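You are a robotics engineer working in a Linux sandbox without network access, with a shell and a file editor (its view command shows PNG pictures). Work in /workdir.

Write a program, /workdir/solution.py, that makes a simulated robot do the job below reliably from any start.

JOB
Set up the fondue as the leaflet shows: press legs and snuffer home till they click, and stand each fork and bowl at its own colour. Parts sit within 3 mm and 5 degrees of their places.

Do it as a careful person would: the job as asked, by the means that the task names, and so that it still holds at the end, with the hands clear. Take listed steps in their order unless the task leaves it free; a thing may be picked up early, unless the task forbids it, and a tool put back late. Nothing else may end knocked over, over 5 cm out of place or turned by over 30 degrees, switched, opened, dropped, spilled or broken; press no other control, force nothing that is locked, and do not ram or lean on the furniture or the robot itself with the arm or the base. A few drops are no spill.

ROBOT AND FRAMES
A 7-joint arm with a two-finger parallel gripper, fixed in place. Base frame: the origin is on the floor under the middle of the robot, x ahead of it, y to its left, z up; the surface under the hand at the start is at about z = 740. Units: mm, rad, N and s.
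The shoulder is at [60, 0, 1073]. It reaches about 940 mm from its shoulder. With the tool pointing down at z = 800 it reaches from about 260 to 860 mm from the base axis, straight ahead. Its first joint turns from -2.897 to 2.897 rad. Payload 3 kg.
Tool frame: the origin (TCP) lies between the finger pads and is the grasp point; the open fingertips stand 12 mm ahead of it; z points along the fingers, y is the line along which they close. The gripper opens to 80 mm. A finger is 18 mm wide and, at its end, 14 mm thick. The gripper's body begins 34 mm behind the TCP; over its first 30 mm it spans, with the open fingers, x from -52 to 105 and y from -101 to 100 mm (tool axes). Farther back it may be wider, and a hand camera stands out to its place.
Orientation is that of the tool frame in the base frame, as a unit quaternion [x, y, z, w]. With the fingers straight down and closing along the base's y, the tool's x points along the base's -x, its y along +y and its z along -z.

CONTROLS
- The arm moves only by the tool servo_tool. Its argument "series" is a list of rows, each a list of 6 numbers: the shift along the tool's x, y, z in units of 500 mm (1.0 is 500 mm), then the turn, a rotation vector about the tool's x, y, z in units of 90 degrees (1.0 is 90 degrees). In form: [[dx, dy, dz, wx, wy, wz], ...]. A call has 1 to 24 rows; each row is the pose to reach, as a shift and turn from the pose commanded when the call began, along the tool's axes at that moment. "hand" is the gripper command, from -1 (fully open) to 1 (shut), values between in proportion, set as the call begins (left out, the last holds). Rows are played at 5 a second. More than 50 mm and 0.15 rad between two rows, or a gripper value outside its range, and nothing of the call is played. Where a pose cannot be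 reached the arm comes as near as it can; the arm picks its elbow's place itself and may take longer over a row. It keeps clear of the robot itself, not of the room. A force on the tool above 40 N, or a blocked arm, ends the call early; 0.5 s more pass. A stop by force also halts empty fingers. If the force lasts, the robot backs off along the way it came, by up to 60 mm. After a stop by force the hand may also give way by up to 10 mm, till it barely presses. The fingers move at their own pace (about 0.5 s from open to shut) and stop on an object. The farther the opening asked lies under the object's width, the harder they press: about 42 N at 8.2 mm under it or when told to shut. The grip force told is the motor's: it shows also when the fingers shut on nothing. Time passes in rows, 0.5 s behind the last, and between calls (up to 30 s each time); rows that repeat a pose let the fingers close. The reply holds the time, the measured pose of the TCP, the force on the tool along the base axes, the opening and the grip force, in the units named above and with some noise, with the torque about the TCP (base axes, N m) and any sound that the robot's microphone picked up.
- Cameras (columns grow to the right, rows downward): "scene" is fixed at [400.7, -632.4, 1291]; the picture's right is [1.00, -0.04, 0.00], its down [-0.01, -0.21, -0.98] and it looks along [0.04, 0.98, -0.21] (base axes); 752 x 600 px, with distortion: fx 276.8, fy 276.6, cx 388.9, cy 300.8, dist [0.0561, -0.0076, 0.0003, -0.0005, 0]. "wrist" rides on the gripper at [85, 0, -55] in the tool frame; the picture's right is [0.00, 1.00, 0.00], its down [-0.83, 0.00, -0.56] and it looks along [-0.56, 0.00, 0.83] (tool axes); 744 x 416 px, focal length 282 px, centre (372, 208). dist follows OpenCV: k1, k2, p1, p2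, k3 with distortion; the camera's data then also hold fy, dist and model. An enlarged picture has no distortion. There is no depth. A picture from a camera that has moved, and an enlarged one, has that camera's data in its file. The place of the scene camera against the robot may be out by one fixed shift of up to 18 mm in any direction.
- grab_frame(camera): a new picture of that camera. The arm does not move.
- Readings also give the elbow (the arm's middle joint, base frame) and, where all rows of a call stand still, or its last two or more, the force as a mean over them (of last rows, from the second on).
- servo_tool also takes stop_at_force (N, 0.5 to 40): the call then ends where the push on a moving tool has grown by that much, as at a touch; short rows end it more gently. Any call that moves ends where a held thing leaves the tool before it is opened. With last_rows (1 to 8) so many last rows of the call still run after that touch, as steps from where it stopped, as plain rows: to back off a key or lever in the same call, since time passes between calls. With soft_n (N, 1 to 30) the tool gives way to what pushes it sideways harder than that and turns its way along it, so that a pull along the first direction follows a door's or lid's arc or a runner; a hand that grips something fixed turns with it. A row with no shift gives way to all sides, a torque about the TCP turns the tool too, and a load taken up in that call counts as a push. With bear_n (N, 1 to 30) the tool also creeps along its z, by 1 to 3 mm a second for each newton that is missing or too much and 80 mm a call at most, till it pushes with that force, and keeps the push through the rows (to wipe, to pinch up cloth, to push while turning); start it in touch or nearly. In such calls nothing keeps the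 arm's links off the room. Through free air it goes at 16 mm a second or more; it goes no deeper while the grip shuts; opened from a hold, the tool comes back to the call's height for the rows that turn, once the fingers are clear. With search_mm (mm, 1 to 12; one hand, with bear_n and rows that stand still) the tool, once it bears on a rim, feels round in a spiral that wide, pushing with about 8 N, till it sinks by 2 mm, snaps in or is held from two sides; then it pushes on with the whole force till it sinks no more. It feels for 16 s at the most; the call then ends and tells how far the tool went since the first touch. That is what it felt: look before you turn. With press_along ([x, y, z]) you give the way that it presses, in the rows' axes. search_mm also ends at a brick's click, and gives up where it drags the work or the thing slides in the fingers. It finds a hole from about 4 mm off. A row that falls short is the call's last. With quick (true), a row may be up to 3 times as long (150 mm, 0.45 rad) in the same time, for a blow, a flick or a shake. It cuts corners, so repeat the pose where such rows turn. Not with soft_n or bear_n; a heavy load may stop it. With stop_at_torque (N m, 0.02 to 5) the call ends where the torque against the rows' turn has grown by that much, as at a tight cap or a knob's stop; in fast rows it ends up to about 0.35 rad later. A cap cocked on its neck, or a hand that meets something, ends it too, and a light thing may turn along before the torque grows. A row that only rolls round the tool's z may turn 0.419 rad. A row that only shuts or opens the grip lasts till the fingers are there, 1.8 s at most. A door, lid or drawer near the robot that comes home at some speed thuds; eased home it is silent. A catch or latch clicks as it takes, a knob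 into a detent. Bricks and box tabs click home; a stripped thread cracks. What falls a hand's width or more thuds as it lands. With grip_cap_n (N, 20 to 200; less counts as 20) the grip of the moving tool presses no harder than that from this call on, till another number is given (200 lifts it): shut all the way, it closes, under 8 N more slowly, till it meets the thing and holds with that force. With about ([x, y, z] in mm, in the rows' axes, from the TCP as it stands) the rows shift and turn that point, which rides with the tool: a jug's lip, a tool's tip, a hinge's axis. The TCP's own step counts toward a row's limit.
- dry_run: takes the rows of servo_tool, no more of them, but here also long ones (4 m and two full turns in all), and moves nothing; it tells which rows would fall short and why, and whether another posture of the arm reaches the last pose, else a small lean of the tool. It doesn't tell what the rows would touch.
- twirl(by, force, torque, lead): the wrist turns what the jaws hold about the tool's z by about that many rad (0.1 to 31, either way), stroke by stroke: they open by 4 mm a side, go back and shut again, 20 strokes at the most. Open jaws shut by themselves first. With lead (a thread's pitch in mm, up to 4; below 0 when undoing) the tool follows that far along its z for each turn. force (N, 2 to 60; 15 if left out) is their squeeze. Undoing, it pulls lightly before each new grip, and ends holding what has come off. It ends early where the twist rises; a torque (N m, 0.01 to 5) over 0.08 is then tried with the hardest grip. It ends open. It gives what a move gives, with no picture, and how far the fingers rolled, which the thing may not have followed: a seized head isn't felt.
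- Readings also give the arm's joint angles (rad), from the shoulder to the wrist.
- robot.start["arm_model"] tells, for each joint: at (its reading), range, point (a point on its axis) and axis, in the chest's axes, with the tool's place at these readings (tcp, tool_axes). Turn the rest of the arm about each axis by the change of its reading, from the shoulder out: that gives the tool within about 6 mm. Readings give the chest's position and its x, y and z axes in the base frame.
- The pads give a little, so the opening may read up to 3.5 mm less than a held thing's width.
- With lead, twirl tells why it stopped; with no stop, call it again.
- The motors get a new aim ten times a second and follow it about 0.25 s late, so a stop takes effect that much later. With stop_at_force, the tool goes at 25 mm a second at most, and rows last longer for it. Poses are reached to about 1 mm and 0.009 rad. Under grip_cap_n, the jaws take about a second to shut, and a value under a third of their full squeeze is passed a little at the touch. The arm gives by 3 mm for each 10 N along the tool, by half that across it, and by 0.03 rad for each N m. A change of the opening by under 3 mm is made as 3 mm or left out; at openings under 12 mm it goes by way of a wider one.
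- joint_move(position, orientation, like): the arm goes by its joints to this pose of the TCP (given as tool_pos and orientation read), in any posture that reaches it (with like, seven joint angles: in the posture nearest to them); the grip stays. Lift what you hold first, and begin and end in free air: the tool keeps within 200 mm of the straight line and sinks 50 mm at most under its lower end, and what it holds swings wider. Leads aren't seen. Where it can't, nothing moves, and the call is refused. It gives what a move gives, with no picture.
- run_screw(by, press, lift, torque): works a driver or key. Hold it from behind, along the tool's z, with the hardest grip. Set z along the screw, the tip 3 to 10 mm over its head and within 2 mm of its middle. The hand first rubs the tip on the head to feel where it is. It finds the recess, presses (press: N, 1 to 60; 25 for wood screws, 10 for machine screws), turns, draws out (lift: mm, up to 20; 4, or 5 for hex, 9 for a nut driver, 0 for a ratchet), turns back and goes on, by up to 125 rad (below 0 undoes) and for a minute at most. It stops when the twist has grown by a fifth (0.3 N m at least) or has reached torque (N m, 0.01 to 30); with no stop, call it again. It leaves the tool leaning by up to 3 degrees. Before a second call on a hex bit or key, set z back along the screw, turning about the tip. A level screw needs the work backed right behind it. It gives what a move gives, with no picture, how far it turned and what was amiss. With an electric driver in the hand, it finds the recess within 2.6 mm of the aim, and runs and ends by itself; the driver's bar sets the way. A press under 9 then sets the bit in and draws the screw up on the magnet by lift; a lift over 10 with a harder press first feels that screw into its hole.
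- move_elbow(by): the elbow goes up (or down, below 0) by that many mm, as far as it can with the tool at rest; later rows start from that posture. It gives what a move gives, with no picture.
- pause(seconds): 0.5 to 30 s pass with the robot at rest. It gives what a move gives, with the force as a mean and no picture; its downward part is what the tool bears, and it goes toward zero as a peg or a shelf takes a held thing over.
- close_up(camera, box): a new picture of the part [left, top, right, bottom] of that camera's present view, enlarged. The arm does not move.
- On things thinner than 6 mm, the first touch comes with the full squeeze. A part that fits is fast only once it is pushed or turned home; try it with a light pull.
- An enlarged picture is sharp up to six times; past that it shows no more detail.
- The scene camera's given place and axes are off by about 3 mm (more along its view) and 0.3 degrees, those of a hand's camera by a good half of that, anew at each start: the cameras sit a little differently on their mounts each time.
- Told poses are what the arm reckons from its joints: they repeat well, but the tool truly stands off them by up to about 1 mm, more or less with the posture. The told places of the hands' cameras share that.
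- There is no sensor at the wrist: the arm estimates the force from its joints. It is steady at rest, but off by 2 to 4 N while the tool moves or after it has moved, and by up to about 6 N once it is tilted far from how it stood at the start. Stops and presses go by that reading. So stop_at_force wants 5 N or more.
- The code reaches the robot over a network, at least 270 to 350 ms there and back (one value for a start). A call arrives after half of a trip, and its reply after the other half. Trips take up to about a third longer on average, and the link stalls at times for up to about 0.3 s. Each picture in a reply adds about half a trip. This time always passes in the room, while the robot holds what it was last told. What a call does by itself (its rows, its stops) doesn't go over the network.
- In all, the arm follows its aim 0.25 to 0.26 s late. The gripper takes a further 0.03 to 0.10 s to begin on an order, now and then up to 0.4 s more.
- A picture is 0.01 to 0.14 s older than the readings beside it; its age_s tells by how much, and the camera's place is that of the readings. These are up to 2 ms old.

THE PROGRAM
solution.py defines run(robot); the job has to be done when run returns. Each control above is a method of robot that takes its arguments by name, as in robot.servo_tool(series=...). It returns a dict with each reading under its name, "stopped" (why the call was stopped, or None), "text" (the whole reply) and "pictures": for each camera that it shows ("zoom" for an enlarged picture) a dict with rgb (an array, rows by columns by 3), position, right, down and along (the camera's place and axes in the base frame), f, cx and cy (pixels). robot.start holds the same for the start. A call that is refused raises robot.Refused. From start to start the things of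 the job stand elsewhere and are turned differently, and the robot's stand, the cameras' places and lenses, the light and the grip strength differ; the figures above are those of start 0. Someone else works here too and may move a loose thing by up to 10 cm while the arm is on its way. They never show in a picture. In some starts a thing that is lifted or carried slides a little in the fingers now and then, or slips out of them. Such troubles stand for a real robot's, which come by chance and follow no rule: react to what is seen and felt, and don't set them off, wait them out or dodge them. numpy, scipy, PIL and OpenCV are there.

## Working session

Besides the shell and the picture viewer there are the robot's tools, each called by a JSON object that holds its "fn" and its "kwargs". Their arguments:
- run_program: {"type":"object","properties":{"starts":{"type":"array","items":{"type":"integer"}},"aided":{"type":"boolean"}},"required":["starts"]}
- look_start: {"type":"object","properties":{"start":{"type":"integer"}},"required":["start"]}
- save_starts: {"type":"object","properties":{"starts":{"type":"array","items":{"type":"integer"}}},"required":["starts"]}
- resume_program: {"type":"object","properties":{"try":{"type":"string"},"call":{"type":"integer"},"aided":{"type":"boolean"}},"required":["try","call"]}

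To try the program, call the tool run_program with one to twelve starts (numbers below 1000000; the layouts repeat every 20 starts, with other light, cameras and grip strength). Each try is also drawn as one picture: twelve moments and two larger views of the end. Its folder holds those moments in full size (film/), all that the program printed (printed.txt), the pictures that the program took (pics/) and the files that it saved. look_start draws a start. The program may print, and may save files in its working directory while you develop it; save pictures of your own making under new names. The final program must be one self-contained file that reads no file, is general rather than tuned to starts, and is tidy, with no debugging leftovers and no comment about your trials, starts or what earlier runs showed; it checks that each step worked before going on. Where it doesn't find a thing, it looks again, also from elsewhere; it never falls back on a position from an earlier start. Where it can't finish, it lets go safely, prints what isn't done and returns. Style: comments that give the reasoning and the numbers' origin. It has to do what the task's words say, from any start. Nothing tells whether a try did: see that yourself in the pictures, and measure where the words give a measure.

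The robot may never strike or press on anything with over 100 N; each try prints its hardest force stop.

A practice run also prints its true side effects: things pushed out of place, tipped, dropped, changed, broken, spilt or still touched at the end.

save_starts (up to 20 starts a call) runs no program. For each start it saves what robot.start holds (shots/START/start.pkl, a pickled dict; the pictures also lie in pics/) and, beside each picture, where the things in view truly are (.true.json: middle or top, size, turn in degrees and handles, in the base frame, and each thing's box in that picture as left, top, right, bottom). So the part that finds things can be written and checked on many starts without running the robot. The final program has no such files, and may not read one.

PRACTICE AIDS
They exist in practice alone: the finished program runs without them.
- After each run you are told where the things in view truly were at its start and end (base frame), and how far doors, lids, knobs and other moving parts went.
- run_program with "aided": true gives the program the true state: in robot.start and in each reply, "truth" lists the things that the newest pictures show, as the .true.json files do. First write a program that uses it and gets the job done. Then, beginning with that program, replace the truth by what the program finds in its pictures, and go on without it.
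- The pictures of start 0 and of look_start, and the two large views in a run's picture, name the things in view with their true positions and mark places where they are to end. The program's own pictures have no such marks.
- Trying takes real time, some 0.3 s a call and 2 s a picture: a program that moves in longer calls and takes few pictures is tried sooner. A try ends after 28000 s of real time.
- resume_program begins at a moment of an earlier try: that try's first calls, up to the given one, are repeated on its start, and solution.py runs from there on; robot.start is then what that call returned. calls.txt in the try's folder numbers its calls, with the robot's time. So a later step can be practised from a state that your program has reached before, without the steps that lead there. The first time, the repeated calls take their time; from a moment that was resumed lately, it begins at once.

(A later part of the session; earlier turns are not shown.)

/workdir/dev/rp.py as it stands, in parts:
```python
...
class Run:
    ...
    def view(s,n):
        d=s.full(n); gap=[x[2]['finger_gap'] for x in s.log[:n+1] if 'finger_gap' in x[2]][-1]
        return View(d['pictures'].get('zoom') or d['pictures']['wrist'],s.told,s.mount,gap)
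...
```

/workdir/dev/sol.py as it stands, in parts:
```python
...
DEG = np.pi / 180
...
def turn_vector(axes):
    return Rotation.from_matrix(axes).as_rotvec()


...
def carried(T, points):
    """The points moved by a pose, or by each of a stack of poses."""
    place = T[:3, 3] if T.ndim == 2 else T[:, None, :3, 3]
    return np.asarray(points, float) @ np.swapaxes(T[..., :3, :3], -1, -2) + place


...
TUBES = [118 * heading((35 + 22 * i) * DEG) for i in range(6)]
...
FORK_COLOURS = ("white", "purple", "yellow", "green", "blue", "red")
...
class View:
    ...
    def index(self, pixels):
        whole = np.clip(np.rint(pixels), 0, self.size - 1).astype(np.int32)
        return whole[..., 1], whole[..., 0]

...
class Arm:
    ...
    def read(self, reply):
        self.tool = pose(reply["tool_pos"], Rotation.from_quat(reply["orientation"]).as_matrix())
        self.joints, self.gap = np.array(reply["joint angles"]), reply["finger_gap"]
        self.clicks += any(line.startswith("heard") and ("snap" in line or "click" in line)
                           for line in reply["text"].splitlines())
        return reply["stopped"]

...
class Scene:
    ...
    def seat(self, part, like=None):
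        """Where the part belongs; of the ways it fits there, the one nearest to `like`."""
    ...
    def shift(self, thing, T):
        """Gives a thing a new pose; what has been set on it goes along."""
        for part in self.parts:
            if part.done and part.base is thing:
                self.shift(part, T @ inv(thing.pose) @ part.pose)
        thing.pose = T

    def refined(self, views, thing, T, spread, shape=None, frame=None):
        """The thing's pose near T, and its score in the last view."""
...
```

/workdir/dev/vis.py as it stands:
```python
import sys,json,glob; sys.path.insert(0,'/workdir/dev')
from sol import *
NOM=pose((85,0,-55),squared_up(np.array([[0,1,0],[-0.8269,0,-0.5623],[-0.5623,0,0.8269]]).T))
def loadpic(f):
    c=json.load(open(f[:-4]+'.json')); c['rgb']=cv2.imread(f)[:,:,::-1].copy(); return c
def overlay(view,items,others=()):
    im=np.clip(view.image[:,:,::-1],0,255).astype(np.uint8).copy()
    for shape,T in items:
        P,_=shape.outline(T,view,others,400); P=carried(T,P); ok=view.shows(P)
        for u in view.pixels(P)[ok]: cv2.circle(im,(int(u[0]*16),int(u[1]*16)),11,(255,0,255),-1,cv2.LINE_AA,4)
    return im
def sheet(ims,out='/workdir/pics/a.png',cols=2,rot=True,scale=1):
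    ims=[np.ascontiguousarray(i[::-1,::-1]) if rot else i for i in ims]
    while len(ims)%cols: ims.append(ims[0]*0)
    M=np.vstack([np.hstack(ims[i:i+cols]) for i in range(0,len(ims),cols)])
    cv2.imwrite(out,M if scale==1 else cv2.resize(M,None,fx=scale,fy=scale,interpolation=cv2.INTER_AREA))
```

```bash
cd /workdir && grep -n 'PLANR' runs/022_start3/printed.txt | cut -c1-170; sed -n "$(grep -n 'PLANR' runs/022_start3/printed.txt | head -1 | cut -d: -f1),\$p" runs/022_start3/printed.txt | grep -E 'PLANR|at seat|held|SITS|MISHAP|took' | cut -c1-175 | head -150
```

```text
104:[169 573s] PLANR red fork (-95.4 65.9 19.8 lean 4.8 yaw 37) 0.3s cost 0.19 (-108.5 76.4 220.1 lean 175.2 yaw 51)
116:[187 621s] PLANR blue fork (-65.8 100.1 20.1 lean 5.4 yaw 68) 0.3s cost 1.38 (-47.2 96.1 220.2 lean 174.6 yaw 58)
133:[221 694s] PLANR blue fork (-63.2 100.9 20.1 lean 4.6 yaw 68) 0.4s cost 3.33 (-69.4 85.9 220.4 lean 175.4 yaw 178)
147:[246 745s] PLANR blue fork (-66.3 100.4 20.3 lean 5.9 yaw 67) 0.3s cost 1.40 (-46.0 96.0 220.2 lean 174.1 yaw -122)
165:[278 817s] PLANR blue fork (-63.3 101.3 20.5 lean 4.8 yaw 67) 0.3s cost 3.28 (-71.1 86.5 220.8 lean 175.2 yaw 12)
180:[305 870s] PLANR blue fork (-62.7 99.2 20.2 lean 2.4 yaw 67) 0.3s cost 2.60 (-54.4 100.6 221.0 lean 177.6 yaw 59)
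197:[337 940s] PLANR blue fork (-63.3 99.4 20.4 lean 2.0 yaw 69) 0.3s cost 0.75 (-62.5 106.3 221.3 lean 178.0 yaw -111)
213:[364 1000s] PLANR green fork (-21.8 115.4 20.3 lean 2.7 yaw 75) 0.3s cost 3.26 (-12.6 113.1 221.1 lean 177.3 yaw 36)
230:[395 1060s] PLANR green fork (-21.6 116.6 20.2 lean 1.2 yaw 73) 0.4s cost 3.82 (-20.2 120.5 221.2 lean 178.8 yaw 33)
246:[420 1114s] PLANR green fork (-22.4 114.4 20.2 lean 4.7 yaw 74) 0.4s cost 2.07 (-13.9 128.4 220.5 lean 175.3 yaw -31)
262:[450 1180s] PLANR green fork (-24.4 117.0 20.3 lean 6.2 yaw 74) 0.3s cost 3.20 (-2.8 114.2 220.2 lean 173.8 yaw 43)
274:[468 1225s] PLANR yellow fork (20.4 115.8 21.3 lean 6.2 yaw 82) 0.3s cost 2.68 (42.1 115.2 221.2 lean 173.8 yaw 88)
293:[506 1318s] PLANR yellow fork (23.3 118.3 20.7 lean 5.0 yaw 83) 0.3s cost 0.02 (25.9 100.9 220.9 lean 175.0 yaw -172)
308:[530 1380s] PLANR yellow fork (26.6 116.6 19.8 lean 6.2 yaw 82) 0.2s cost 8.25 (5.0 116.5 219.7 lean 173.8 yaw -130)
326:[568 1478s] PLANR yellow fork (24.6 118.3 20.4 lean 5.0 yaw 82) 0.2s cost 0.02 (14.6 104.0 220.6 lean 175.0 yaw -35)
341:[597 1542s] PLANR yellow fork (21.6 116.8 20.7 lean 6.3 yaw 79) 0.3s cost 2.70 (43.7 116.3 220.4 lean 173.7 yaw 89)
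366:[640 1651s] PLANR yellow fork (23.9 115.0 20.5 lean 4.9 yaw 79) 0.3s cost 0.29 (28.6 131.3 220.7 lean 175.1 yaw -16)
382:[668 1718s] PLANR purple fork (64.0 101.1 20.4 lean 4.9 yaw 67) 0.3s cost 4.75 (80.2 95.2 220.7 lean 175.1 yaw -70)
398:[701 1800s] PLANR purple fork (66.0 101.2 20.3 lean 5.0 yaw 67) 0.3s cost 3.20 (70.3 84.3 220.5 lean 175.0 yaw -26)
412:[724 1853s] PLANR white fork (94.4 69.1 20.5 lean 6.2 yaw 53) 0.4s cost 0.74 (111.7 56.1 220.3 lean 173.8 yaw 53)
426:[747 1902s] PLANR white fork (99.5 69.2 20.3 lean 4.9 yaw 53) 0.3s cost 0.59 (88.8 55.7 220.5 lean 175.1 yaw -38)
442:[778 1971s] PLANR white fork (101.2 66.1 20.1 lean 6.2 yaw 52) 0.3s cost 7.60 (84.8 80.1 220.0 lean 173.8 yaw 89)
457:[805 2026s] PLANR white fork (99.3 69.2 20.1 lean 4.8 yaw 53) 0.3s cost 0.26 (90.9 54.8 220.4 lean 175.2 yaw -30)
473:[831 2084s] PLANR white fork (98.6 68.2 20.0 lean 2.4 yaw 53) 0.3s cost 3.80 (92.2 74.0 220.9 lean 177.6 yaw 88)
563:[971 2400s] PLANR blue fork (-66.9 96.8 20.6 lean 4.6 yaw 68) 0.4s cost 0.72 (-60.4 111.3 220.9 lean 175.4 yaw -24)
575:[988 2439s] PLANR yellow fork (19.4 116.8 20.5 lean 6.3 yaw 79) 0.4s cost 3.82 (41.4 115.3 220.2 lean 173.7 yaw -54)
592:[1017 2498s] PLANR yellow fork (24.3 115.8 20.8 lean 4.9 yaw 81) 0.4s cost 0.63 (12.6 128.4 221.1 lean 175.1 yaw 43)
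612:[1056 2585s] PLANR yellow fork (21.7 115.8 20.8 lean 5.2 yaw 81) 0.5s cost 1.76 (35.6 127.9 221.0 lean 174.8 yaw -49)
626:[1082 2656s] PLANR white fork (95.0 70.1 20.2 lean 0.1 yaw 55) 0.3s cost 1.33 (95.1 69.6 221.2 lean 179.9 yaw -125)
640:[1106 2699s] PLANR white fork (95.5 67.4 20.5 lean 4.9 yaw 54) 0.3s cost 0.04 (108.7 78.5 220.8 lean 175.1 yaw -50)
656:[1138 2765s] PLANR white fork (98.1 67.1 20.5 lean 1.6 yaw 52) 0.3s cost 0.64 (102.0 63.1 221.4 lean 178.4 yaw 52)
673:[1167 2822s] PLANR white fork (97.8 70.0 20.7 lean 5.0 yaw 51) 0.5s cost 1.42 (86.7 56.6 220.9 lean 175.0 yaw -40)
689:[1198 2883s] PLANR white fork (94.8 70.2 20.8 lean 6.3 yaw 50) 0.3s cost 0.64 (111.5 55.6 220.6 lean 173.7 yaw 49)
704:[1226 2943s] PLANR white fork (97.9 69.8 20.7 lean 5.1 yaw 49) 0.4s cost 1.19 (85.7 56.9 220.9 lean 174.9 yaw -44)
761:[1294 3091s] PLANR white fork (99.4 66.4 20.2 lean 6.2 yaw 50) 0.5s cost 7.59 (83.5 81.4 220.0 lean 173.8 yaw -173)
777:[1320 3156s] PLANR white fork (97.6 68.1 20.8 lean 3.6 yaw 50) 0.7s cost 1.39 (85.5 71.3 221.4 lean 176.4 yaw -85)
793:[1347 3216s] PLANR white fork (97.9 66.2 20.6 lean 5.3 yaw 51) 0.3s cost 0.64 (95.3 84.7 220.8 lean 174.7 yaw 8)
813:[1378 3305s] PLANR white fork (98.7 68.9 20.6 lean 4.9 yaw 50) 0.3s cost 0.02 (81.8 66.5 220.9 lean 175.1 yaw 98)
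[169 573s] PLANR red fork (-95.4 65.9 19.8 lean 4.8 yaw 37) 0.3s cost 0.19 (-108.5 76.4 220.1 lean 175.2 yaw 51)
[173 580s]   at seat True off [-0.8  6.9 -0.2] lean 4.8 tip [ 0.5 -1.7  0.1] top in tool [ 0.5 -5.9 70.3] tcp-tip -16.7
[177 587s]   at seat True off [-1.   6.6 -0.4] lean 4.8 tip [ 0.1 -2.1 -0. ] top in tool [-0.8 -0.2 -0.7] tcp-tip -16.5
[178 591s]   took gap 11.9 held [-0.7  0.  -0.6]
[181 601s]    held red fork v181 shift [-1.8 -0.2 -0. ] turn [0.  0.2 0. ] score 0.66 (-96.5 67.3 21.7 lean 0.2 yaw 37)
[183 611s]   at seat True off [-0.6 -0.9 -0.2] lean 0.5 tip [ 0.  -0.2 -0.1] top in tool [-1.4  1.4  1.3] tcp-tip -0.3
[187 621s]   at seat True off [ 0.1 -0.7 -0.2] lean 0.1 tip [ 0.  -0.6 -0.2] top in tool [-0.1  0.7 35.7] tcp-tip -0.7
[187 621s]   SITS red fork True off [ 0.1 -0.7 -0.2]
[187 621s] PLANR blue fork (-65.8 100.1 20.1 lean 5.4 yaw 68) 0.3s cost 1.38 (-47.2 96.1 220.2 lean 174.6 yaw 58)
[191 626s]   at seat True off [ 5.2 -6.2 -0. ] lean 5.6 tip [-0.2  2.4  0.5] top in tool [ 2.4  6.  69.8] tcp-tip 18.2
[194 633s]   at seat True off [ 4.9 -6.3 -0.3] lean 5.6 tip [-0.6  2.2  0.2] top in tool [ 0.1 -0.2  0.4] tcp-tip 18.6
[196 637s]   took gap 11.9 held [-0.4  0.   0.3]
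[202 654s]    held blue fork v202 shift [-1.2 -0.3  0.2] turn [-0.1  0.2  0.5] score 0.68 (-62.8 98.8 21.2 lean 0.1 yaw 68)
[204 659s]    held blue fork v204 shift [-0.1 -0.   0.1] turn [-0.1  0.   0.5] score 0.62 (-62.8 99.9 20.9 lean 0.2 yaw 68)
[207 667s]    held blue fork v207 shift [ 0.1  0.  -0.1] turn [-0.  -0.1  0.5] score 0.66 (-63.3 100.0 21.9 lean 0.3 yaw 68)
[209 673s]   at seat True off [-5.9 -2.8 -0.1] lean 4.6 tip [1.9 0.3 0.2] top in tool [-15.5   1.6   2.8] tcp-tip 0.5
[213 678s]   at seat True off [-5.7 -2.6 -0.2] lean 4.6 tip [2.1 0.7 0.1] top in tool [-15.    1.6  36.6] tcp-tip 0.9
[221 694s]   at seat True off [-5.7 -2.6 -0.3] lean 4.6 tip [2.2 0.6 0.1] top in tool [12.  -8.9 17.3] tcp-tip -7.3
[221 694s]   SITS blue fork False off [-5.7 -2.6 -0.3]
[221 694s] PLANR blue fork (-63.2 100.9 20.1 lean 4.6 yaw 68) 0.4s cost 3.33 (-69.4 85.9 220.4 lean 175.4 yaw 178)
[225 699s]   at seat True off [-5.5 -2.7  0.2] lean 4.8 tip [2.7 0.2 0.6] top in tool [ 2.1 -4.9 68.7] tcp-tip -15.7
[228 706s]   at seat True off [-5.4 -2.6 -0.2] lean 4.8 tip [2.9 0.7 0.2] top in tool [ 0.5 -0.1 -0.5] tcp-tip -15.7
[229 710s]   took gap 11.5 held [ 0.3  0.  -0.5]
[235 725s]    held blue fork v235 shift [-0.5 -0.2  0.1] turn [0.  0.2 0.2] score 0.66 (-64.2 99.9 21.2 lean 0.2 yaw 67)
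[237 730s]   at seat True off [ 5.7 -7.  -0.5] lean 5.8 tip [-0.   1.8  0.1] top in tool [-18.3  -3.4   1.9] tcp-tip -0.1
[241 736s]   at seat True off [ 5.6 -6.9 -0.5] lean 5.9 tip [-0.2  2.1  0.1] top in tool [-18.3  -2.6  35.6] tcp-tip -0.7
[246 745s]   at seat True off [ 5.4 -6.6 -0.2] lean 5.9 tip [-0.4  2.5  0.3] top in tool [ -9.8 -10.4  16.2] tcp-tip -10.3
[246 745s]   SITS blue fork False off [ 5.4 -6.6 -0.2]
[246 745s] PLANR blue fork (-66.3 100.4 20.3 lean 5.9 yaw 67) 0.3s cost 1.40 (-46.0 96.0 220.2 lean 174.1 yaw -122)
[250 750s]   at seat True off [ 6.  -6.9 -0.3] lean 5.8 tip [0.5 2.1 0.3] top in tool [-2.8 -7.5 69.8] tcp-tip -18.5
[254 758s]   at seat True off [ 6.  -6.7 -1.1] lean 5.9 tip [ 0.2  2.3 -0.6] top in tool [-0.7  0.8 -0.1] tcp-tip -20.2
[256 762s]   took gap 11.9 held [-0.1  0.   0.4]
[261 778s]    held blue fork v261 shift [-0.  -0.2 -0.2] turn [-0.1 -0.  -0.4] score 0.80 (-64.3 98.9 21.9 lean 0.3 yaw 68)
[263 785s]   at seat True off [-1.1  1.7 -0.3] lean 1.1 tip [ 0.1  0.2 -0.3] top in tool [0.8 4.1 1.9] tcp-tip -0.6
[266 795s]   at seat True off [ 2.3 -2.4 -0.5] lean 2.0 tip [-0.1  0.3 -0.5] top in tool [-4.1 -4.6  2.2] tcp-tip -1.6
[269 804s]   at seat True off [-5.9 -1.4 -0.1] lean 4.7 tip [2.4 1.2 0.2] top in tool [12.5 -1.1  2.2] tcp-tip -0.1
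[273 809s]   at seat True off [-5.9 -1.6 -0.3] lean 4.7 tip [2.3 1.  0. ] top in tool [12.5 -1.4 36.1] tcp-tip 0.1
[278 817s]   at seat True off [-6.  -1.6  0.1] lean 4.8 tip [2.4 1.  0.5] top in tool [32.8  6.4 22.8] tcp-tip 9.6
[278 817s]   SITS blue fork False off [-6.  -1.6  0.1]
[278 817s] PLANR blue fork (-63.3 101.3 20.5 lean 4.8 yaw 67) 0.3s cost 3.28 (-71.1 86.5 220.8 lean 175.2 yaw 12)
[282 823s]   at seat True off [-6.4 -1.4  0.1] lean 4.7 tip [1.7 1.5 0.4] top in tool [-3.6  4.7 69.2] tcp-tip 12.7
[286 830s]   at seat True off [-6.4 -1.2 -0.2] lean 4.8 tip [1.8 1.7 0.2] top in tool [-0.6  0.2  0.6] tcp-tip 13.0
[287 833s]   took gap 11.9 held [-0.8  0.   0.7]
[291 844s]    held blue fork v291 shift [-2.1 -0.2  0.5] turn [ 0.3  0.2 -0.1] score 0.71 (-64.1 100.6 20.7 lean 0.6 yaw 69)
[294 850s]    held blue fork v294 shift [-0.7  0.   0.4] turn [-0.  -0.2  0.7] score 0.72 (-64.4 98.9 21.4 lean 0.5 yaw 68)
[296 857s]   at seat True off [ 3.2 -2.1 -0.2] lean 3.0 tip [-1.1  1.1 -0.1] top in tool [ 4.9 -0.6  3.3] tcp-tip 1.5
[300 863s]   at seat True off [ 4.1 -3.  -0.3] lean 2.7 tip [ 0.  -0.1 -0.1] top in tool [ 5.7 -0.4 37.2] tcp-tip 1.0
[305 870s]   at seat True off [ 4.8 -3.5  0.1] lean 2.4 tip [ 1.3 -0.9  0.2] top in tool [13.4  3.4 17. ] tcp-tip 4.2
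[305 870s]   SITS blue fork False off [ 4.8 -3.5  0.1]
[305 870s] PLANR blue fork (-62.7 99.2 20.2 lean 2.4 yaw 67) 0.3s cost 2.60 (-54.4 100.6 221.0 lean 177.6 yaw 59)
[309 876s]   at seat True off [ 4.2 -3.1  0.1] lean 2.5 tip [ 0.5 -0.3  0.2] top in tool [ 1.8  2.4 69.6] tcp-tip 6.7
[312 882s]   at seat True off [ 4.1 -3.4 -0.3] lean 2.5 tip [ 0.5 -0.6 -0.2] top in tool [-1.2  0.   0.3] tcp-tip 6.8
[314 885s]   took gap 11.9 held [0.  0.  0.6]
[320 901s]    held blue fork v320 shift [-1.  -0.3 -0.6] turn [-0.1 -0.1  0.1] score 0.68 (-63.5 99.6 22.5 lean 0.2 yaw 67)
[322 907s]   at seat True off [ 4.6 -1.5 -0.1] lean 2.0 tip [ 1.1 -0.2 -0.1] top in tool [5.8 5.  2.7] tcp-tip -1.0
[325 919s]   at seat True off [3.7 1.9 0.1] lean 2.0 tip [ 0.7 -0.3  0.1] top in tool [ 7.  -0.5  2.8] tcp-tip -2.3
[329 924s]   at seat True off [3.7 1.9 0.2] lean 1.9 tip [ 1.  -0.3  0.3] top in tool [ 6.3 -0.8 35.7] tcp-tip -2.1
[337 940s]   at seat True off [3.8 1.9 0.3] lean 2.0 tip [ 1.  -0.3  0.4] top in tool [10.7  2.3 17.2] tcp-tip 4.5
[337 940s]   SITS blue fork False off [3.8 1.9 0.3]
[337 940s] PLANR blue fork (-63.3 99.4 20.4 lean 2.0 yaw 69) 0.3s cost 0.75 (-62.5 106.3 221.3 lean 178.0 yaw -111)
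[341 947s]   at seat True off [ 4.2  2.2 -0.4] lean 2.0 tip [ 1.4 -0.2 -0.3] top in tool [-3.2  0.4 70.5] tcp-tip 1.7
[345 955s]   at seat True off [ 4.1  2.1 -0.3] lean 2.0 tip [ 1.3 -0.2 -0.2] top in tool [-0.2 -0.6 -0.1] tcp-tip 2.7
[347 960s]   took gap 11.9 held [0.4 0.  0.1]
[350 968s]    held blue fork v350 shift [-0.2 -0.2  0.2] turn [-0.1  0.1 -0.5] score 0.75 (-64.1 98.7 21.3 lean 0.2 yaw 68)
[352 976s]   at seat True off [ 2.  -2.2 -0.4] lean 1.5 tip [ 0.2 -0.2 -0.4] top in tool [-1.2 -5.1  2.1] tcp-tip 0.3
[355 985s]   at seat True off [ 7.5  2.4 -0.8] lean 5.1 tip [-1.2 -0.8 -0.4] top in tool [-15.7  -0.9   2.8] tcp-tip 0.3
[359 990s]   at seat True off [ 7.5  2.5 -0.5] lean 4.7 tip [-0.7 -0.5 -0.2] top in tool [-15.7  -1.4  36.6] tcp-tip 0.8
[364 1000s]   at seat True off [ 7.3  2.5 -0.1] lean 4.6 tip [-0.5 -0.4  0.2] top in tool [-7.  -9.  15.9] tcp-tip -6.8
[364 1000s]   SITS blue fork False off [ 7.3  2.5 -0.1]
[364 1000s] PLANR green fork (-21.8 115.4 20.3 lean 2.7 yaw 75) 0.3s cost 3.26 (-12.6 113.1 221.1 lean 177.3 yaw 36)
[368 1005s]   at seat True off [ 2.9 -4.6  0.1] lean 3.0 tip [0.3 0.3 0.3] top in tool [ 3.1  2.8 69.7] tcp-tip 8.4
[372 1012s]   at seat True off [ 2.8 -4.7 -0.3] lean 2.9 tip [ 0.4  0.  -0.1] top in tool [0.5 0.6 0.6] tcp-tip 7.5
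[373 1015s]   took gap 11.9 held [0.3 0.  0.6]
[378 1027s]    held green fork v378 shift [-2.1 -0.2  0.3] turn [-0.1  0.4  0.3] score 0.66 (-21.7 115.6 20.9 lean 0.6 yaw 74)
[380 1033s]    held green fork v380 shift [-0.2  0.   0.1] turn [0.1 0.2 0. ] score 0.64 (-21.3 117.0 21.4 lean 0.3 yaw 74)
[381 1035s]    held green fork v381 shift [-0.4  0.   0.2] turn [-0.   0.2  0.4] score 0.67 (-21.1 117.3 21.1 lean 0.3 yaw 74)
[383 1040s]   at seat True off [ 2.9  0.8 -0.2] lean 1.1 tip [ 1.1 -0.1 -0.2] top in tool [ 2.  -3.   2.5] tcp-tip 0.6
[387 1046s]   at seat True off [ 3.   0.8 -0.2] lean 1.1 tip [ 1.2 -0.2 -0.2] top in tool [ 2.5 -2.9 36.8] tcp-tip 0.5
[395 1059s]   at seat True off [3.2 0.8 0.2] lean 1.2 tip [ 1.2 -0.1  0.2] top in tool [11.3  0.8 17.3] tcp-tip 3.0
[395 1059s]   SITS green fork False off [3.2 0.8 0.2]
[395 1060s] PLANR green fork (-21.6 116.6 20.2 lean 1.2 yaw 73) 0.4s cost 3.82 (-20.2 120.5 221.2 lean 178.8 yaw 33)
[399 1066s]   at seat True off [ 2.9  0.7 -0.2] lean 1.2 tip [ 1.  -0.3 -0.1] top in tool [ 1.4 -0.6 70.9] tcp-tip -3.2
[402 1072s]   at seat True off [2.8 0.7 0.1] lean 1.3 tip [ 0.7 -0.3  0.1] top in tool [-0.5  0.2  0.7] tcp-tip -2.9
[403 1075s]   took gap 11.9 held [-0.6  0.   0.8]
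[406 1081s]    held green fork v406 shift [-2.  -0.3  0.6] turn [-0.2  0.4 -0.5] score 0.64 (-21.9 115.6 21.3 lean 0.5 yaw 73)
[408 1089s]   at seat True off [ 1.  -2.7 -0.1] lean 1.4 tip [ 0.  -0.3 -0. ] top in tool [2.8 4.3 2.7] tcp-tip -0.3
[411 1099s]   at seat True off [6.3 1.2 0.2] lean 3.8 tip [-0.4 -0.8  0.5] top in tool [11.7 -4.6  2.5] tcp-tip -1.8
[415 1104s]   at seat True off [7.6 0.9 0.3] lean 4.7 tip [-0.8 -1.   0.7] top in tool [14.5 -5.3 36.7] tcp-tip -2.1
[420 1113s]   at seat True off [ 7.4  1.  -0.2] lean 4.7 tip [-0.9 -1.1  0.2] top in tool [12.5  6.1 18.6] tcp-tip 9.7
[420 1113s]   SITS green fork False off [ 7.4  1.  -0.2]
[420 1114s] PLANR green fork (-22.4 114.4 20.2 lean 4.7 yaw 74) 0.4s cost 2.07 (-13.9 128.4 220.5 lean 175.3 yaw -31)
[424 1122s]   at seat True off [ 7.4  1.6 -0. ] lean 4.6 tip [-0.9 -0.1  0.3] top in tool [ 0.1 -5.4 70.3] tcp-tip -16.6
[427 1129s]   at seat True off [ 7.3  1.7 -0.4] lean 4.6 tip [-1.  -0.2 -0. ] top in tool [-0.  -0.2  0.1] tcp-tip -16.0
[428 1132s]   took gap 11.9 held [-0.1  0.   0.4]
[433 1148s]    held green fork v433 shift [-1.8 -0.1  0.6] turn [0.  0.5 0.1] score 0.69 (-21.4 116.1 21.6 lean 0.7 yaw 73)
[435 1153s]    held green fork v435 shift [-0.5  0.   0.3] turn [-0.   0.3  0.5] score 0.71 (-21.0 115.3 21.1 lean 0.2 yaw 73)
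[439 1162s]    held green fork v439 shift [-0.5  0.   0.3] turn [ 0.   0.3 -0.1] score 0.68 (-21.0 115.7 21.4 lean 0.5 yaw 73)
[441 1167s]   at seat True off [ 6.2 -5.9 -1.5] lean 5.8 tip [-0.4  2.4 -0.9] top in tool [14.8 -8.7  3.9] tcp-tip 0.3
[445 1173s]   at seat True off [ 6.4 -6.5 -0.6] lean 6.2 tip [-0.5  2.5 -0. ] top in tool [16.1 -9.5 37.5] tcp-tip 0.9
[450 1180s]   at seat True off [ 6.4 -6.8 -0.3] lean 6.2 tip [-0.5  2.2  0.3] top in tool [19.8  6.  18.6] tcp-tip 7.2
[450 1180s]   SITS green fork False off [ 6.4 -6.8 -0.3]
[450 1180s] PLANR green fork (-24.4 117.0 20.3 lean 6.2 yaw 74) 0.3s cost 3.20 (-2.8 114.2 220.2 lean 173.8 yaw 43)
[454 1185s]   at seat True off [ 6.2 -6.5 -0.1] lean 6.4 tip [-1.   2.6  0.5] top in tool [ 4.8  5.4 70.1] tcp-tip 17.1
[458 1193s]   at seat True off [ 6.2 -6.5 -0.3] lean 6.4 tip [-0.7  2.8  0.4] top in tool [ 0.5  0.7 -0.2] tcp-tip 16.6
[459 1196s]   took gap 11.9 held [ 0.5  0.  -0.3]
[462 1206s]    held green fork v462 shift [-2.  -0.3  0.6] turn [-0.3  0.2 -0.2] score 0.70 (-21.8 115.8 21.2 lean 0.3 yaw 75)
[464 1215s]   at seat True off [ 0.4 -0.4 -0.2] lean 0.0 tip [ 0.4 -0.3 -0.2] top in tool [0.8 0.  1.5] tcp-tip 0.1
[468 1225s]   at seat True off [ 0.4 -0.9  0.1] lean 0.1 tip [ 0.4 -0.7  0.1] top in tool [ 1.   1.1 34.8] tcp-tip -0.8
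[468 1225s]   SITS green fork True off [ 0.4 -0.9  0.1]
[468 1225s] PLANR yellow fork (20.4 115.8 21.3 lean 6.2 yaw 82) 0.3s cost 2.68 (42.1 115.2 221.2 lean 173.8 yaw 88)
[472 1230s]   at seat True off [ 6.4 -6.4 -0.5] lean 6.5 tip [-1.3  2.5  0.2] top in tool [-0.2  8.6 70.6] tcp-tip 21.9
[475 1237s]   at seat True off [ 6.6 -6.5 -0.5] lean 6.5 tip [-1.2  2.4  0.1] top in tool [-0.4  1.3  1.2] tcp-tip 21.6
[477 1242s]   took gap 11.5 held [0.2 0.  1.6]
[483 1262s]    held yellow fork v483 shift [-0.6 -0.2 -0.2] turn [-0.1 -0.1  0.1] score 0.76 (24.0 115.3 21.7 lean 0.1 yaw 82)
[486 1272s]    held yellow fork v486 shift [-0.1 -0.   0. ] turn [-0.   0.1 -0.1] score 0.78 (23.9 117.2 21.9 lean 0.1 yaw 83)
[489 1283s]    held yellow fork v489 shift [ 0.1  0.  -0.1] turn [ 0.1 -0.1 -0. ] score 0.77 (22.7 116.6 20.6 lean 0.2 yaw 82)
[491 1290s]   at seat True off [-3.  -0.1  0.1] lean 2.3 tip [1.2 0.5 0.1] top in tool [-6.3 -4.   2.1] tcp-tip -0.8
[494 1296s]   at seat True off [-3.  -6.5 -0.2] lean 5.1 tip [2.6 1.  0.2] top in tool [-15.8   2.9   2.8] tcp-tip -0.1
[498 1302s]   at seat True off [-3.5 -6.4 -0.3] lean 5.2 tip [2.2 1.1 0.2] top in tool [-16.3   3.   37.1] tcp-tip -0.0
[506 1318s]   at seat True off [-3.2 -6.2  0.3] lean 5.0 tip [2.3 1.1 0.7] top in tool [10.3 -9.3 16.3] tcp-tip -8.0
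[506 1318s]   SITS yellow fork False off [-3.2 -6.2  0.3]
[506 1318s] PLANR yellow fork (23.3 118.3 20.7 lean 5.0 yaw 83) 0.3s cost 0.02 (25.9 100.9 220.9 lean 175.0 yaw -172)
[510 1323s]   at seat True off [-3.1 -6.8 -0.3] lean 4.8 tip [2.3 0.  0.1] top in tool [ 0.3 -5.9 69.3] tcp-tip -17.1
[513 1330s]   at seat True off [-3.1 -7.1 -0.3] lean 4.7 tip [ 2.4 -0.4  0. ] top in tool [ 0.5 -0.2 -0. ] tcp-tip -16.3
[514 1333s]   took gap 11.9 held [0.6 0.  0.3]
[517 1344s]    held yellow fork v517 shift [-0.2 -0.3  0.2] turn [-0.3  0.2  0.5] score 0.75 (21.7 117.1 21.0 lean 0.4 yaw 83)
[519 1352s]    held yellow fork v519 shift [-0.1 -0.   0.1] turn [-0.1  0.   0.6] score 0.73 (22.7 116.5 21.9 lean 0.1 yaw 83)
[521 1364s]   at seat True off [-4.2  5.5 -0.9] lean 6.0 tip [ 3.5 -2.3 -0.3] top in tool [17.   3.2  3.8] tcp-tip 0.1
[525 1370s]   at seat False off [-4.2  5.5 -0.9] lean 6.0 tip [ 3.5 -2.3 -0.3] top in tool [16.5  3.4 37.7] tcp-tip -0.1
[530 1380s]   at seat True off [-4.6  5.6 -0.8] lean 6.2 tip [ 3.4 -2.4 -0.2] top in tool [31.1 10.1 22.2] tcp-tip 11.6
[530 1380s]   SITS yellow fork False off [-4.6  5.6 -0.8]
[530 1380s] PLANR yellow fork (26.6 116.6 19.8 lean 6.2 yaw 82) 0.2s cost 8.25 (5.0 116.5 219.7 lean 173.8 yaw -130)
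[534 1386s]   at seat True off [-4.   5.5 -0.9] lean 6.3 tip [ 4.2 -2.6 -0.3] top in tool [ 4.4  6.7 69.2] tcp-tip 16.1
[537 1392s]   at seat True off [-4.1  5.5 -0.6] lean 6.4 tip [ 4.2 -2.8  0.1] top in tool [ 0.6  0.1 -0.9] tcp-tip 16.9
[539 1396s]   took gap 11.9 held [-0.2  0.  -0.9]
[545 1417s]    held yellow fork v545 shift [-0.3 -0.2  0.2] turn [-0.2 -0.3  0.1] score 0.73 (22.7 116.5 21.3 lean 0.9 yaw 81)
[550 1433s]    held yellow fork v550 shift [-0.4  0.   0.3] turn [ 0.  -0.2 -0.5] score 0.74 (23.1 116.9 21.3 lean 0.3 yaw 82)
[554 1448s]    held yellow fork v554 shift [-0.3 -0.   0.2] turn [ 0.  -0.  -0.6] score 0.71 (23.5 116.0 21.8 lean 0.5 yaw 82)
[556 1456s]   at seat True off [-2.2  1.8 -0.2] lean 2.2 tip [ 1.3 -0.1 -0.1] top in tool [2.5 3.9 1.5] tcp-tip 0.2
[559 1463s]   at seat True off [-5.4 -1.6 -0.2] lean 5.0 tip [ 3.6 -0.1  0.2] top in tool [11.1 -1.   1.9] tcp-tip -0.8
[563 1469s]   at seat True off [-5.4 -1.3 -0.7] lean 4.9 tip [ 3.5  0.2 -0.3] top in tool [10.5 -0.2 36.5] tcp-tip -1.4
[568 1478s]   at seat True off [-5.8 -1.3 -0. ] lean 5.0 tip [3.2 0.2 0.4] top in tool [10.1  8.5 15.9] tcp-tip 8.8
[568 1478s]   SITS yellow fork False off [-5.8 -1.3 -0. ]
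[568 1478s] PLANR yellow fork (24.6 118.3 20.4 lean 5.0 yaw 82) 0.2s cost 0.02 (14.6 104.0 220.6 lean 175.0 yaw -35)
[572 1482s]   at seat True off [-7.5 -1.1 -0.5] lean 4.0 tip [-0.4  0.4 -0.2] top in tool [-1.1  6.9 69.2] tcp-tip 13.2
[576 1490s]   at seat True off [-5.6 -1.1 -0.4] lean 5.1 tip [3.6 0.5 0. ] top in tool [ 0.5 -0.   0.2] tcp-tip 17.9
[579 1495s]   took gap 11.9 held [0.6 0.  0.3]
[582 1505s]    held yellow fork v582 shift [-0.7 -0.3 -0.3] turn [ 0.1 -0.2 -0.1] score 0.72 (23.1 117.0 21.8 lean 0.2 yaw 81)
[586 1518s]    held yellow fork v586 shift [ 0. -0. -0.] turn [ 0.2 -0.2  0.6] score 0.68 (22.8 116.3 21.9 lean 0.1 yaw 80)
[588 1526s]   at seat True off [ 7.6 -6.3 -0.7] lean 6.5 tip [-0.4  2.4 -0. ] top in tool [ 17.5 -13.2   3.1] tcp-tip 0.5
```

```bash
cd /workdir && cp -r src /tmp/src_v022 && cat dev/ed.py dev/build.sh && sed -n 1,40p dev/rp.py && wc -l runs/022_start3/calls.txt && sed -n '378,388p' runs/022_start3/calls.txt | cut -c1-150 && sed -n 20,104p runs/022_start3/printed.txt | grep -E 'PLAN|SITS|put off|aligned|BOARD|see board' | cut -c1-190
```

```text
def sub(f,a,b,n=1):
    f='/workdir/'+f; s=open(f).read(); assert a in s,(f,a); open(f,'w').write(s.replace(a,b) if n==0 else s.replace(a,b,n))
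def between(f,a,b,new):
    f='/workdir/'+f; s=open(f).read(); i=s.index(a); j=s.index(b,i+1) if b else len(s); open(f,'w').write(s[:i]+new+s[j:])
A,B,C,D,E,F=['src/%s.py'%n for n in ('a_shapes','b_vision','c_planning','d_arm','e_scene','f_job')]; H='dev/hook.py'
#!/bin/bash
# build.sh [dev]: concatenates src/*.py; with "dev" the recorder is appended
cd /workdir; cat src/*.py > dev/sol.py; cp dev/sol.py solution.py
if [ "$1" = dev ]; then cat dev/hook.py >> solution.py; fi
python3 -m py_compile solution.py && wc -l solution.py
"""offline access to a run's log"""
from vis import *
import pickle,time
np.set_printoptions(precision=2,suppress=True,linewidth=200)
class Run:
    def __init__(s,name):
        s.dir=glob.glob('/workdir/runs/%03d_*'%name)[0] if isinstance(name,int) else name
        s.log=pickle.load(open(s.dir+'/log.pkl','rb'))
        class R: start=s.full(0)
        s.job=Job(R()); s.told=s.job.arm.told_mount
        import re
        m=re.search(r'BOARD \[(.*?)\] (\S+) mount \[(.*?)\] \[(.*?)\]',open(s.dir+'/printed.txt').read())
        f=lambda x:np.array(x.split(),float)
        s.B=spin(float(m[2])*DEG,f(m[1])); s.iB=inv(s.B); s.mount=s.told@pose(f(m[3]),turn(f(m[4])))
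        s.job.board.pose=s.B; s.job.arm.mount=s.mount; s.scene=s.job.scene
        s.scene.parts=s.P=make_parts(s.job.board,list(zip(FORK_COLOURS,TUBES)),list(zip(BOWL_COLOURS,COASTERS)))
    def full(s,n):
        d=dict(s.log[n][2]); d['pictures']={k:dict(v,rgb=cv2.imdecode(v['rgb'],1)) for k,v in d.get('pictures',{}).items()}; return d
    def view(s,n):
        d=s.full(n); gap=[x[2]['finger_gap'] for x in s.log[:n+1] if 'finger_gap' in x[2]][-1]
        return View(d['pictures'].get('zoom') or d['pictures']['wrist'],s.told,s.mount,gap)
    def b(s,T):
        L=s.iB@T; return '(%.1f %.1f %.1f lean %.1f yaw %.1f)'%(*L[:3,3],lean(L)/DEG,bearing(L[:3,0])/DEG)
1631 runs/022_start3/calls.txt
378 752.7 s servo_tool
379 754.2 s servo_tool
380 755.8 s servo_tool
381 757.7 s servo_tool
382 759.4 s servo_tool
383 759.8 s close_up
384 761.0 s dry_run
385 762.2 s servo_tool
386 765.9 s servo_tool
387 766.4 s grab_frame
388 767.8 s servo_tool
[21 61s]   aligned off [ 0.1  0.5 16.6] lean 0.4
[22 68s]   put off [ 0.3  0.1 -0.6]
[26 74s]   SITS pot True off [ 1.3  0.5 -0.4]
[26 81s] PLAN white fork (-275.2 80.7 24.5 lean 89.9 yaw 2) 6.8s cost 9.83 grip 0.25 pick (-270.4 -93.2 26.8 lean 160.1 yaw -88) end (95.1 68.9 356.8 lean 110.0 yaw -38) n 2
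[42 145s]    see board v42 (1.7 -0.8 0.3 lean 0.0 yaw -0) score 0.88 moved [ 0.6 -1.8  0.3]
[44 150s]   aligned off [-0.2  0.3 65.7] lean 0.0
[46 165s]   put off [-0.5 -0.3 -1.3]
[51 178s]   SITS white fork True off [ 0.9 -8.3 -0.6]
[51 179s] PLAN purple fork (-308.9 78.3 23.7 lean 89.9 yaw 2) 0.5s cost 7.54 grip 0.25 pick (-302.8 -95.6 26.0 lean 160.1 yaw -88) end (62.4 99.7 261.0 lean 110.0 yaw -23) n 2
[63 218s]    see board v63 (0.2 -0.2 -0.0 lean 0.0 yaw 0) score 0.76 moved [-0.  -0.3 -0. ]
[66 224s]   aligned off [ 0.2  0.1 64.9] lean 0.5
[68 239s]   put off [ 0.5 -0.3 -1.5]
[78 262s]   SITS purple fork True off [ 5.1 -6.  -0.4]
[78 262s] PLAN yellow fork (-339.7 78.0 23.4 lean 89.9 yaw 2) 0.4s cost 8.10 grip 0.25 pick (-333.7 -95.9 25.8 lean 160.1 yaw -88) end (20.5 116.1 261.0 lean 110.0 yaw -8) n 2
[90 302s]    see board v90 (-0.0 0.2 0.1 lean 0.0 yaw -0) score 0.79 moved [0.1 0.2 0.1]
[93 309s]   aligned off [ 0.5 -0.1 64.6] lean 0.5
[95 324s]   put off [ 0.1 -0.3 -1.6]
[100 338s]   SITS yellow fork True off [ 6.1 -6.4  0.1]
[100 339s] PLAN green fork (-370.4 76.6 23.9 lean 89.7 yaw 2) 0.7s cost 7.90 grip 0.25 pick (-364.8 -97.3 26.7 lean 158.9 yaw -85) end (-24.5 116.1 261.0 lean 110.0 yaw -8) n 2
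[112 380s]    see board v112 (0.2 -0.2 -0.5 lean 0.0 yaw -0) score 0.82 moved [-0.  -0.2 -0.5]
[115 387s]   aligned off [-0.4 -0.4 64.7] lean 0.4
[117 403s]   put off [-0.5  0.  -1. ]
[122 414s]   SITS green fork True off [ 2.5 -4.4  0.1]
[122 417s] PLAN blue fork (-403.0 75.8 22.6 lean 89.8 yaw 2) 2.6s cost 8.58 grip 0.25 pick (-395.7 -98.0 25.3 lean 160.2 yaw -88) end (-66.1 99.7 261.0 lean 110.0 yaw -23) n 2
[134 461s]    see board v134 (-0.2 0.5 0.0 lean 0.0 yaw 0) score 0.84 moved [0.2 0.5 0. ]
[135 463s]   aligned off [-0.   0.1 64.4] lean 0.2
[137 481s]   put off [ 0.9 -0.2 -0.9]
[147 505s]   SITS blue fork True off [ 4.8 -6.4 -0.5]
[147 506s] PLAN red fork (-432.8 74.5 24.5 lean 89.9 yaw 2) 0.7s cost 2.22 grip 0.25 pick (-427.0 -99.4 26.6 lean 155.2 yaw -83) end (-98.2 68.9 261.0 lean 110.0 yaw -38) n 2
[159 542s]    see board v159 (-0.3 -0.2 -0.1 lean 0.0 yaw -0) score 0.88 moved [-0.4  0.1 -0.1]
[162 547s]   aligned off [-0.7 -0.1 65. ] lean 0.1
[164 562s]   put off [-0.3 -0.4 -1. ]
[169 573s]   SITS red fork True off [-1.3  6.6 -0.5]
[169 573s] PLANR red fork (-95.4 65.9 19.8 lean 4.8 yaw 37) 0.3s cost 0.19 (-108.5 76.4 220.1 lean 175.2 yaw 51)
```

```bash
cd /workdir && dev/x <<'EOF'
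from rp import *
import re
r=Run(22); j=r.job; sc=r.scene
txt=open(r.dir+'/printed.txt').read()
for p in r.P[:8]: p.pose=sc.seat(p); p.done=True
# board as at the end of insertion
rows=re.findall(r'see (\w+) fork v(\d+) \((\S+) (\S+) (\S+) lean',txt)
ns=[(c,int(n)) for c,n,*_ in rows if int(n)>169]
B0=r.B.copy()
import time
for c,n in ns[:200:5]:
    v=r.view(n); t=time.time()
    T,val=sc.refined([v],j.board,j.board.pose,(1.5,1.5,0.4,1e-4,1e-4,0.003))
    k=FORK_COLOURS.index(c)
    print(c,n,'f%.0f'%v.f,'val %.2f'%val,'tube shift',(carried(T,TUBES[k])-carried(B0,TUBES[k])).round(1),'step',(carried(T,TUBES[k])-carried(j.board.pose,TUBES[k])).round(1),'yaw %.2f'%(turn_vector((inv(B0)@T)[:3,:3])[2]/DEG),'%.1fs'%(time.time()-t))
    sc.shift(j.board,T)
EOF
```

```text
red 173 f282 val 0.63 tube shift [ 2.1 -1.3 -0. ] step [ 2.1 -1.3 -0. ] yaw -0.17 0.1s
blue 194 f282 val 0.64 tube shift [ 1.9 -1.7  0.2] step [-0.2 -0.2  0.2] yaw -0.31 0.1s
blue 228 f282 val 0.68 tube shift [ 1.9 -1.8 -0.1] step [-0.  -0.1 -0.4] yaw -0.33 0.1s
blue 254 f282 val 0.68 tube shift [ 1.9 -1.8  0. ] step [ 0.  -0.   0.2] yaw -0.34 0.1s
blue 278 f1302 val 0.77 tube shift [ 2.  -1.4 -0.2] step [ 0.   0.4 -0.2] yaw -0.29 0.1s
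blue 305 f683 val 0.62 tube shift [ 2.2 -1.9 -0.1] step [ 0.2 -0.5  0.1] yaw -0.29 0.1s
blue 329 f682 val 0.58 tube shift [ 1.9 -1.6 -0.2] step [-0.2  0.3 -0.1] yaw -0.31 0.1s
blue 355 f465 val 0.73 tube shift [ 2.1 -2.  -0.2] step [ 0.2 -0.3  0. ] yaw -0.32 0.1s
green 383 f459 val 0.44 tube shift [ 1.8 -1.9 -0.3] step [-0.2  0.3 -0.1] yaw -0.30 0.1s
green 408 f461 val 0.49 tube shift [ 1.7 -1.8  0. ] step [-0.1  0.1  0.3] yaw -0.30 0.1s
green 427 f282 val 0.71 tube shift [ 1.9 -2.1 -0.1] step [ 0.2 -0.3 -0.1] yaw -0.32 0.1s
green 458 f282 val 0.61 tube shift [ 2.1 -2.   0.1] step [0.2 0.  0.2] yaw -0.44 0.1s
yellow 491 f467 val 0.62 tube shift [ 2.6 -2.7  0.1] step [ 0.8 -0.4 -0.1] yaw -0.66 0.1s
yellow 513 f282 val 0.71 tube shift [ 2.6 -2.9 -0.1] step [-0.1 -0.1 -0.1] yaw -0.62 0.1s
yellow 537 f282 val 0.68 tube shift [ 2.7 -2.6 -0.2] step [ 0.1  0.2 -0.2] yaw -0.67 0.1s
yellow 572 f282 val 0.69 tube shift [ 2.6 -2.5 -0.4] step [-0.   0.1 -0.2] yaw -0.64 0.1s
yellow 601 f282 val 0.63 tube shift [ 2.4 -2.4 -0.3] step [-0.3  0.2  0.1] yaw -0.67 0.1s
yellow 622 f472 val 0.64 tube shift [ 3.4 -3.1 -0.1] step [ 1.  -0.7  0.2] yaw -0.93 0.1s
yellow 644 f282 val 0.65 tube shift [ 3.7 -3.1 -0.2] step [ 0.3  0.  -0.2] yaw -0.95 0.1s
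purple 672 f282 val 0.64 tube shift [ 2.8 -3.5 -0. ] step [-0.2 -0.1  0.2] yaw -0.90 0.1s
purple 705 f282 val 0.60 tube shift [ 3.1 -3.9 -0.3] step [ 0.3 -0.4 -0.2] yaw -1.05 0.1s
white 732 f282 val 0.59 tube shift [ 1.8 -3.4 -0.6] step [-0.4  0.5 -0.3] yaw -1.05 0.1s
white 754 f282 val 0.74 tube shift [ 1.7 -3.7 -0.3] step [-0.1 -0.3  0.2] yaw -1.07 0.1s
white 785 f282 val 0.53 tube shift [ 2.  -3.7 -0.1] step [0.3 0.  0.3] yaw -1.07 0.1s
white 812 f282 val 0.71 tube shift [ 2.  -3.7 -0.2] step [-0.1 -0.  -0.1] yaw -1.07 0.1s
white 835 f282 val 0.48 tube shift [ 1.6 -3.7  0.2] step [-0.4 -0.   0.3] yaw -1.16 0.1s
white 957 f662 val 0.55 tube shift [ 2.2 -3.6 -0.1] step [ 0.6  0.1 -0.2] yaw -1.08 0.1s
blue 978 f282 val 0.72 tube shift [ 4.7 -1.9 -0.3] step [-0.  -0.  -0.2] yaw -1.10 0.1s
yellow 1005 f463 val 0.69 tube shift [ 4.7 -3.1 -0.2] step [0.9 0.1 0. ] yaw -1.42 0.1s
yellow 1024 f282 val 0.55 tube shift [ 4.6 -3.4 -0.2] step [-0.1 -0.2  0. ] yaw -1.47 0.1s
yellow 1056 f685 val 0.50 tube shift [ 4.4 -3.7 -0.2] step [-0.1 -0.3  0.1] yaw -1.43 0.1s
white 1086 f282 val 0.59 tube shift [ 2.4 -3.9 -0.4] step [ 0.2  0.2 -0.3] yaw -1.46 0.1s
white 1110 f282 val 0.51 tube shift [ 2.2 -3.5 -0.3] step [-0.2  0.4  0.1] yaw -1.57 0.1s
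white 1142 f282 val 0.45 tube shift [ 2.4 -3.6  0.1] step [ 0.2 -0.1  0.5] yaw -1.52 0.1s
white 1167 f682 val 0.62 tube shift [ 2.3 -3.7  0.4] step [-0.1 -0.1  0.3] yaw -1.50 0.1s
white 1198 f1196 val 0.83 tube shift [ 2.2 -4.1  0. ] step [-0.1 -0.4 -0.4] yaw -1.49 0.1s
white 1226 f696 val 0.64 tube shift [ 2.2 -3.8  0.1] step [-0.   0.2  0.1] yaw -1.58 0.1s
white 1249 f1184 val 0.57 tube shift [ 2.5 -4.1 -0.1] step [ 0.3 -0.3 -0.3] yaw -1.56 0.1s
red 1267 f975 val 0.68 tube shift [ 5.8 -0.1 -0.2] step [-0.5  0.3 -0.1] yaw -1.53 0.1s
white 1315 f713 val 0.65 tube shift [ 2.3 -4.1 -0.1] step [ 0.3 -0.3  0.1] yaw -1.52 0.1s
```

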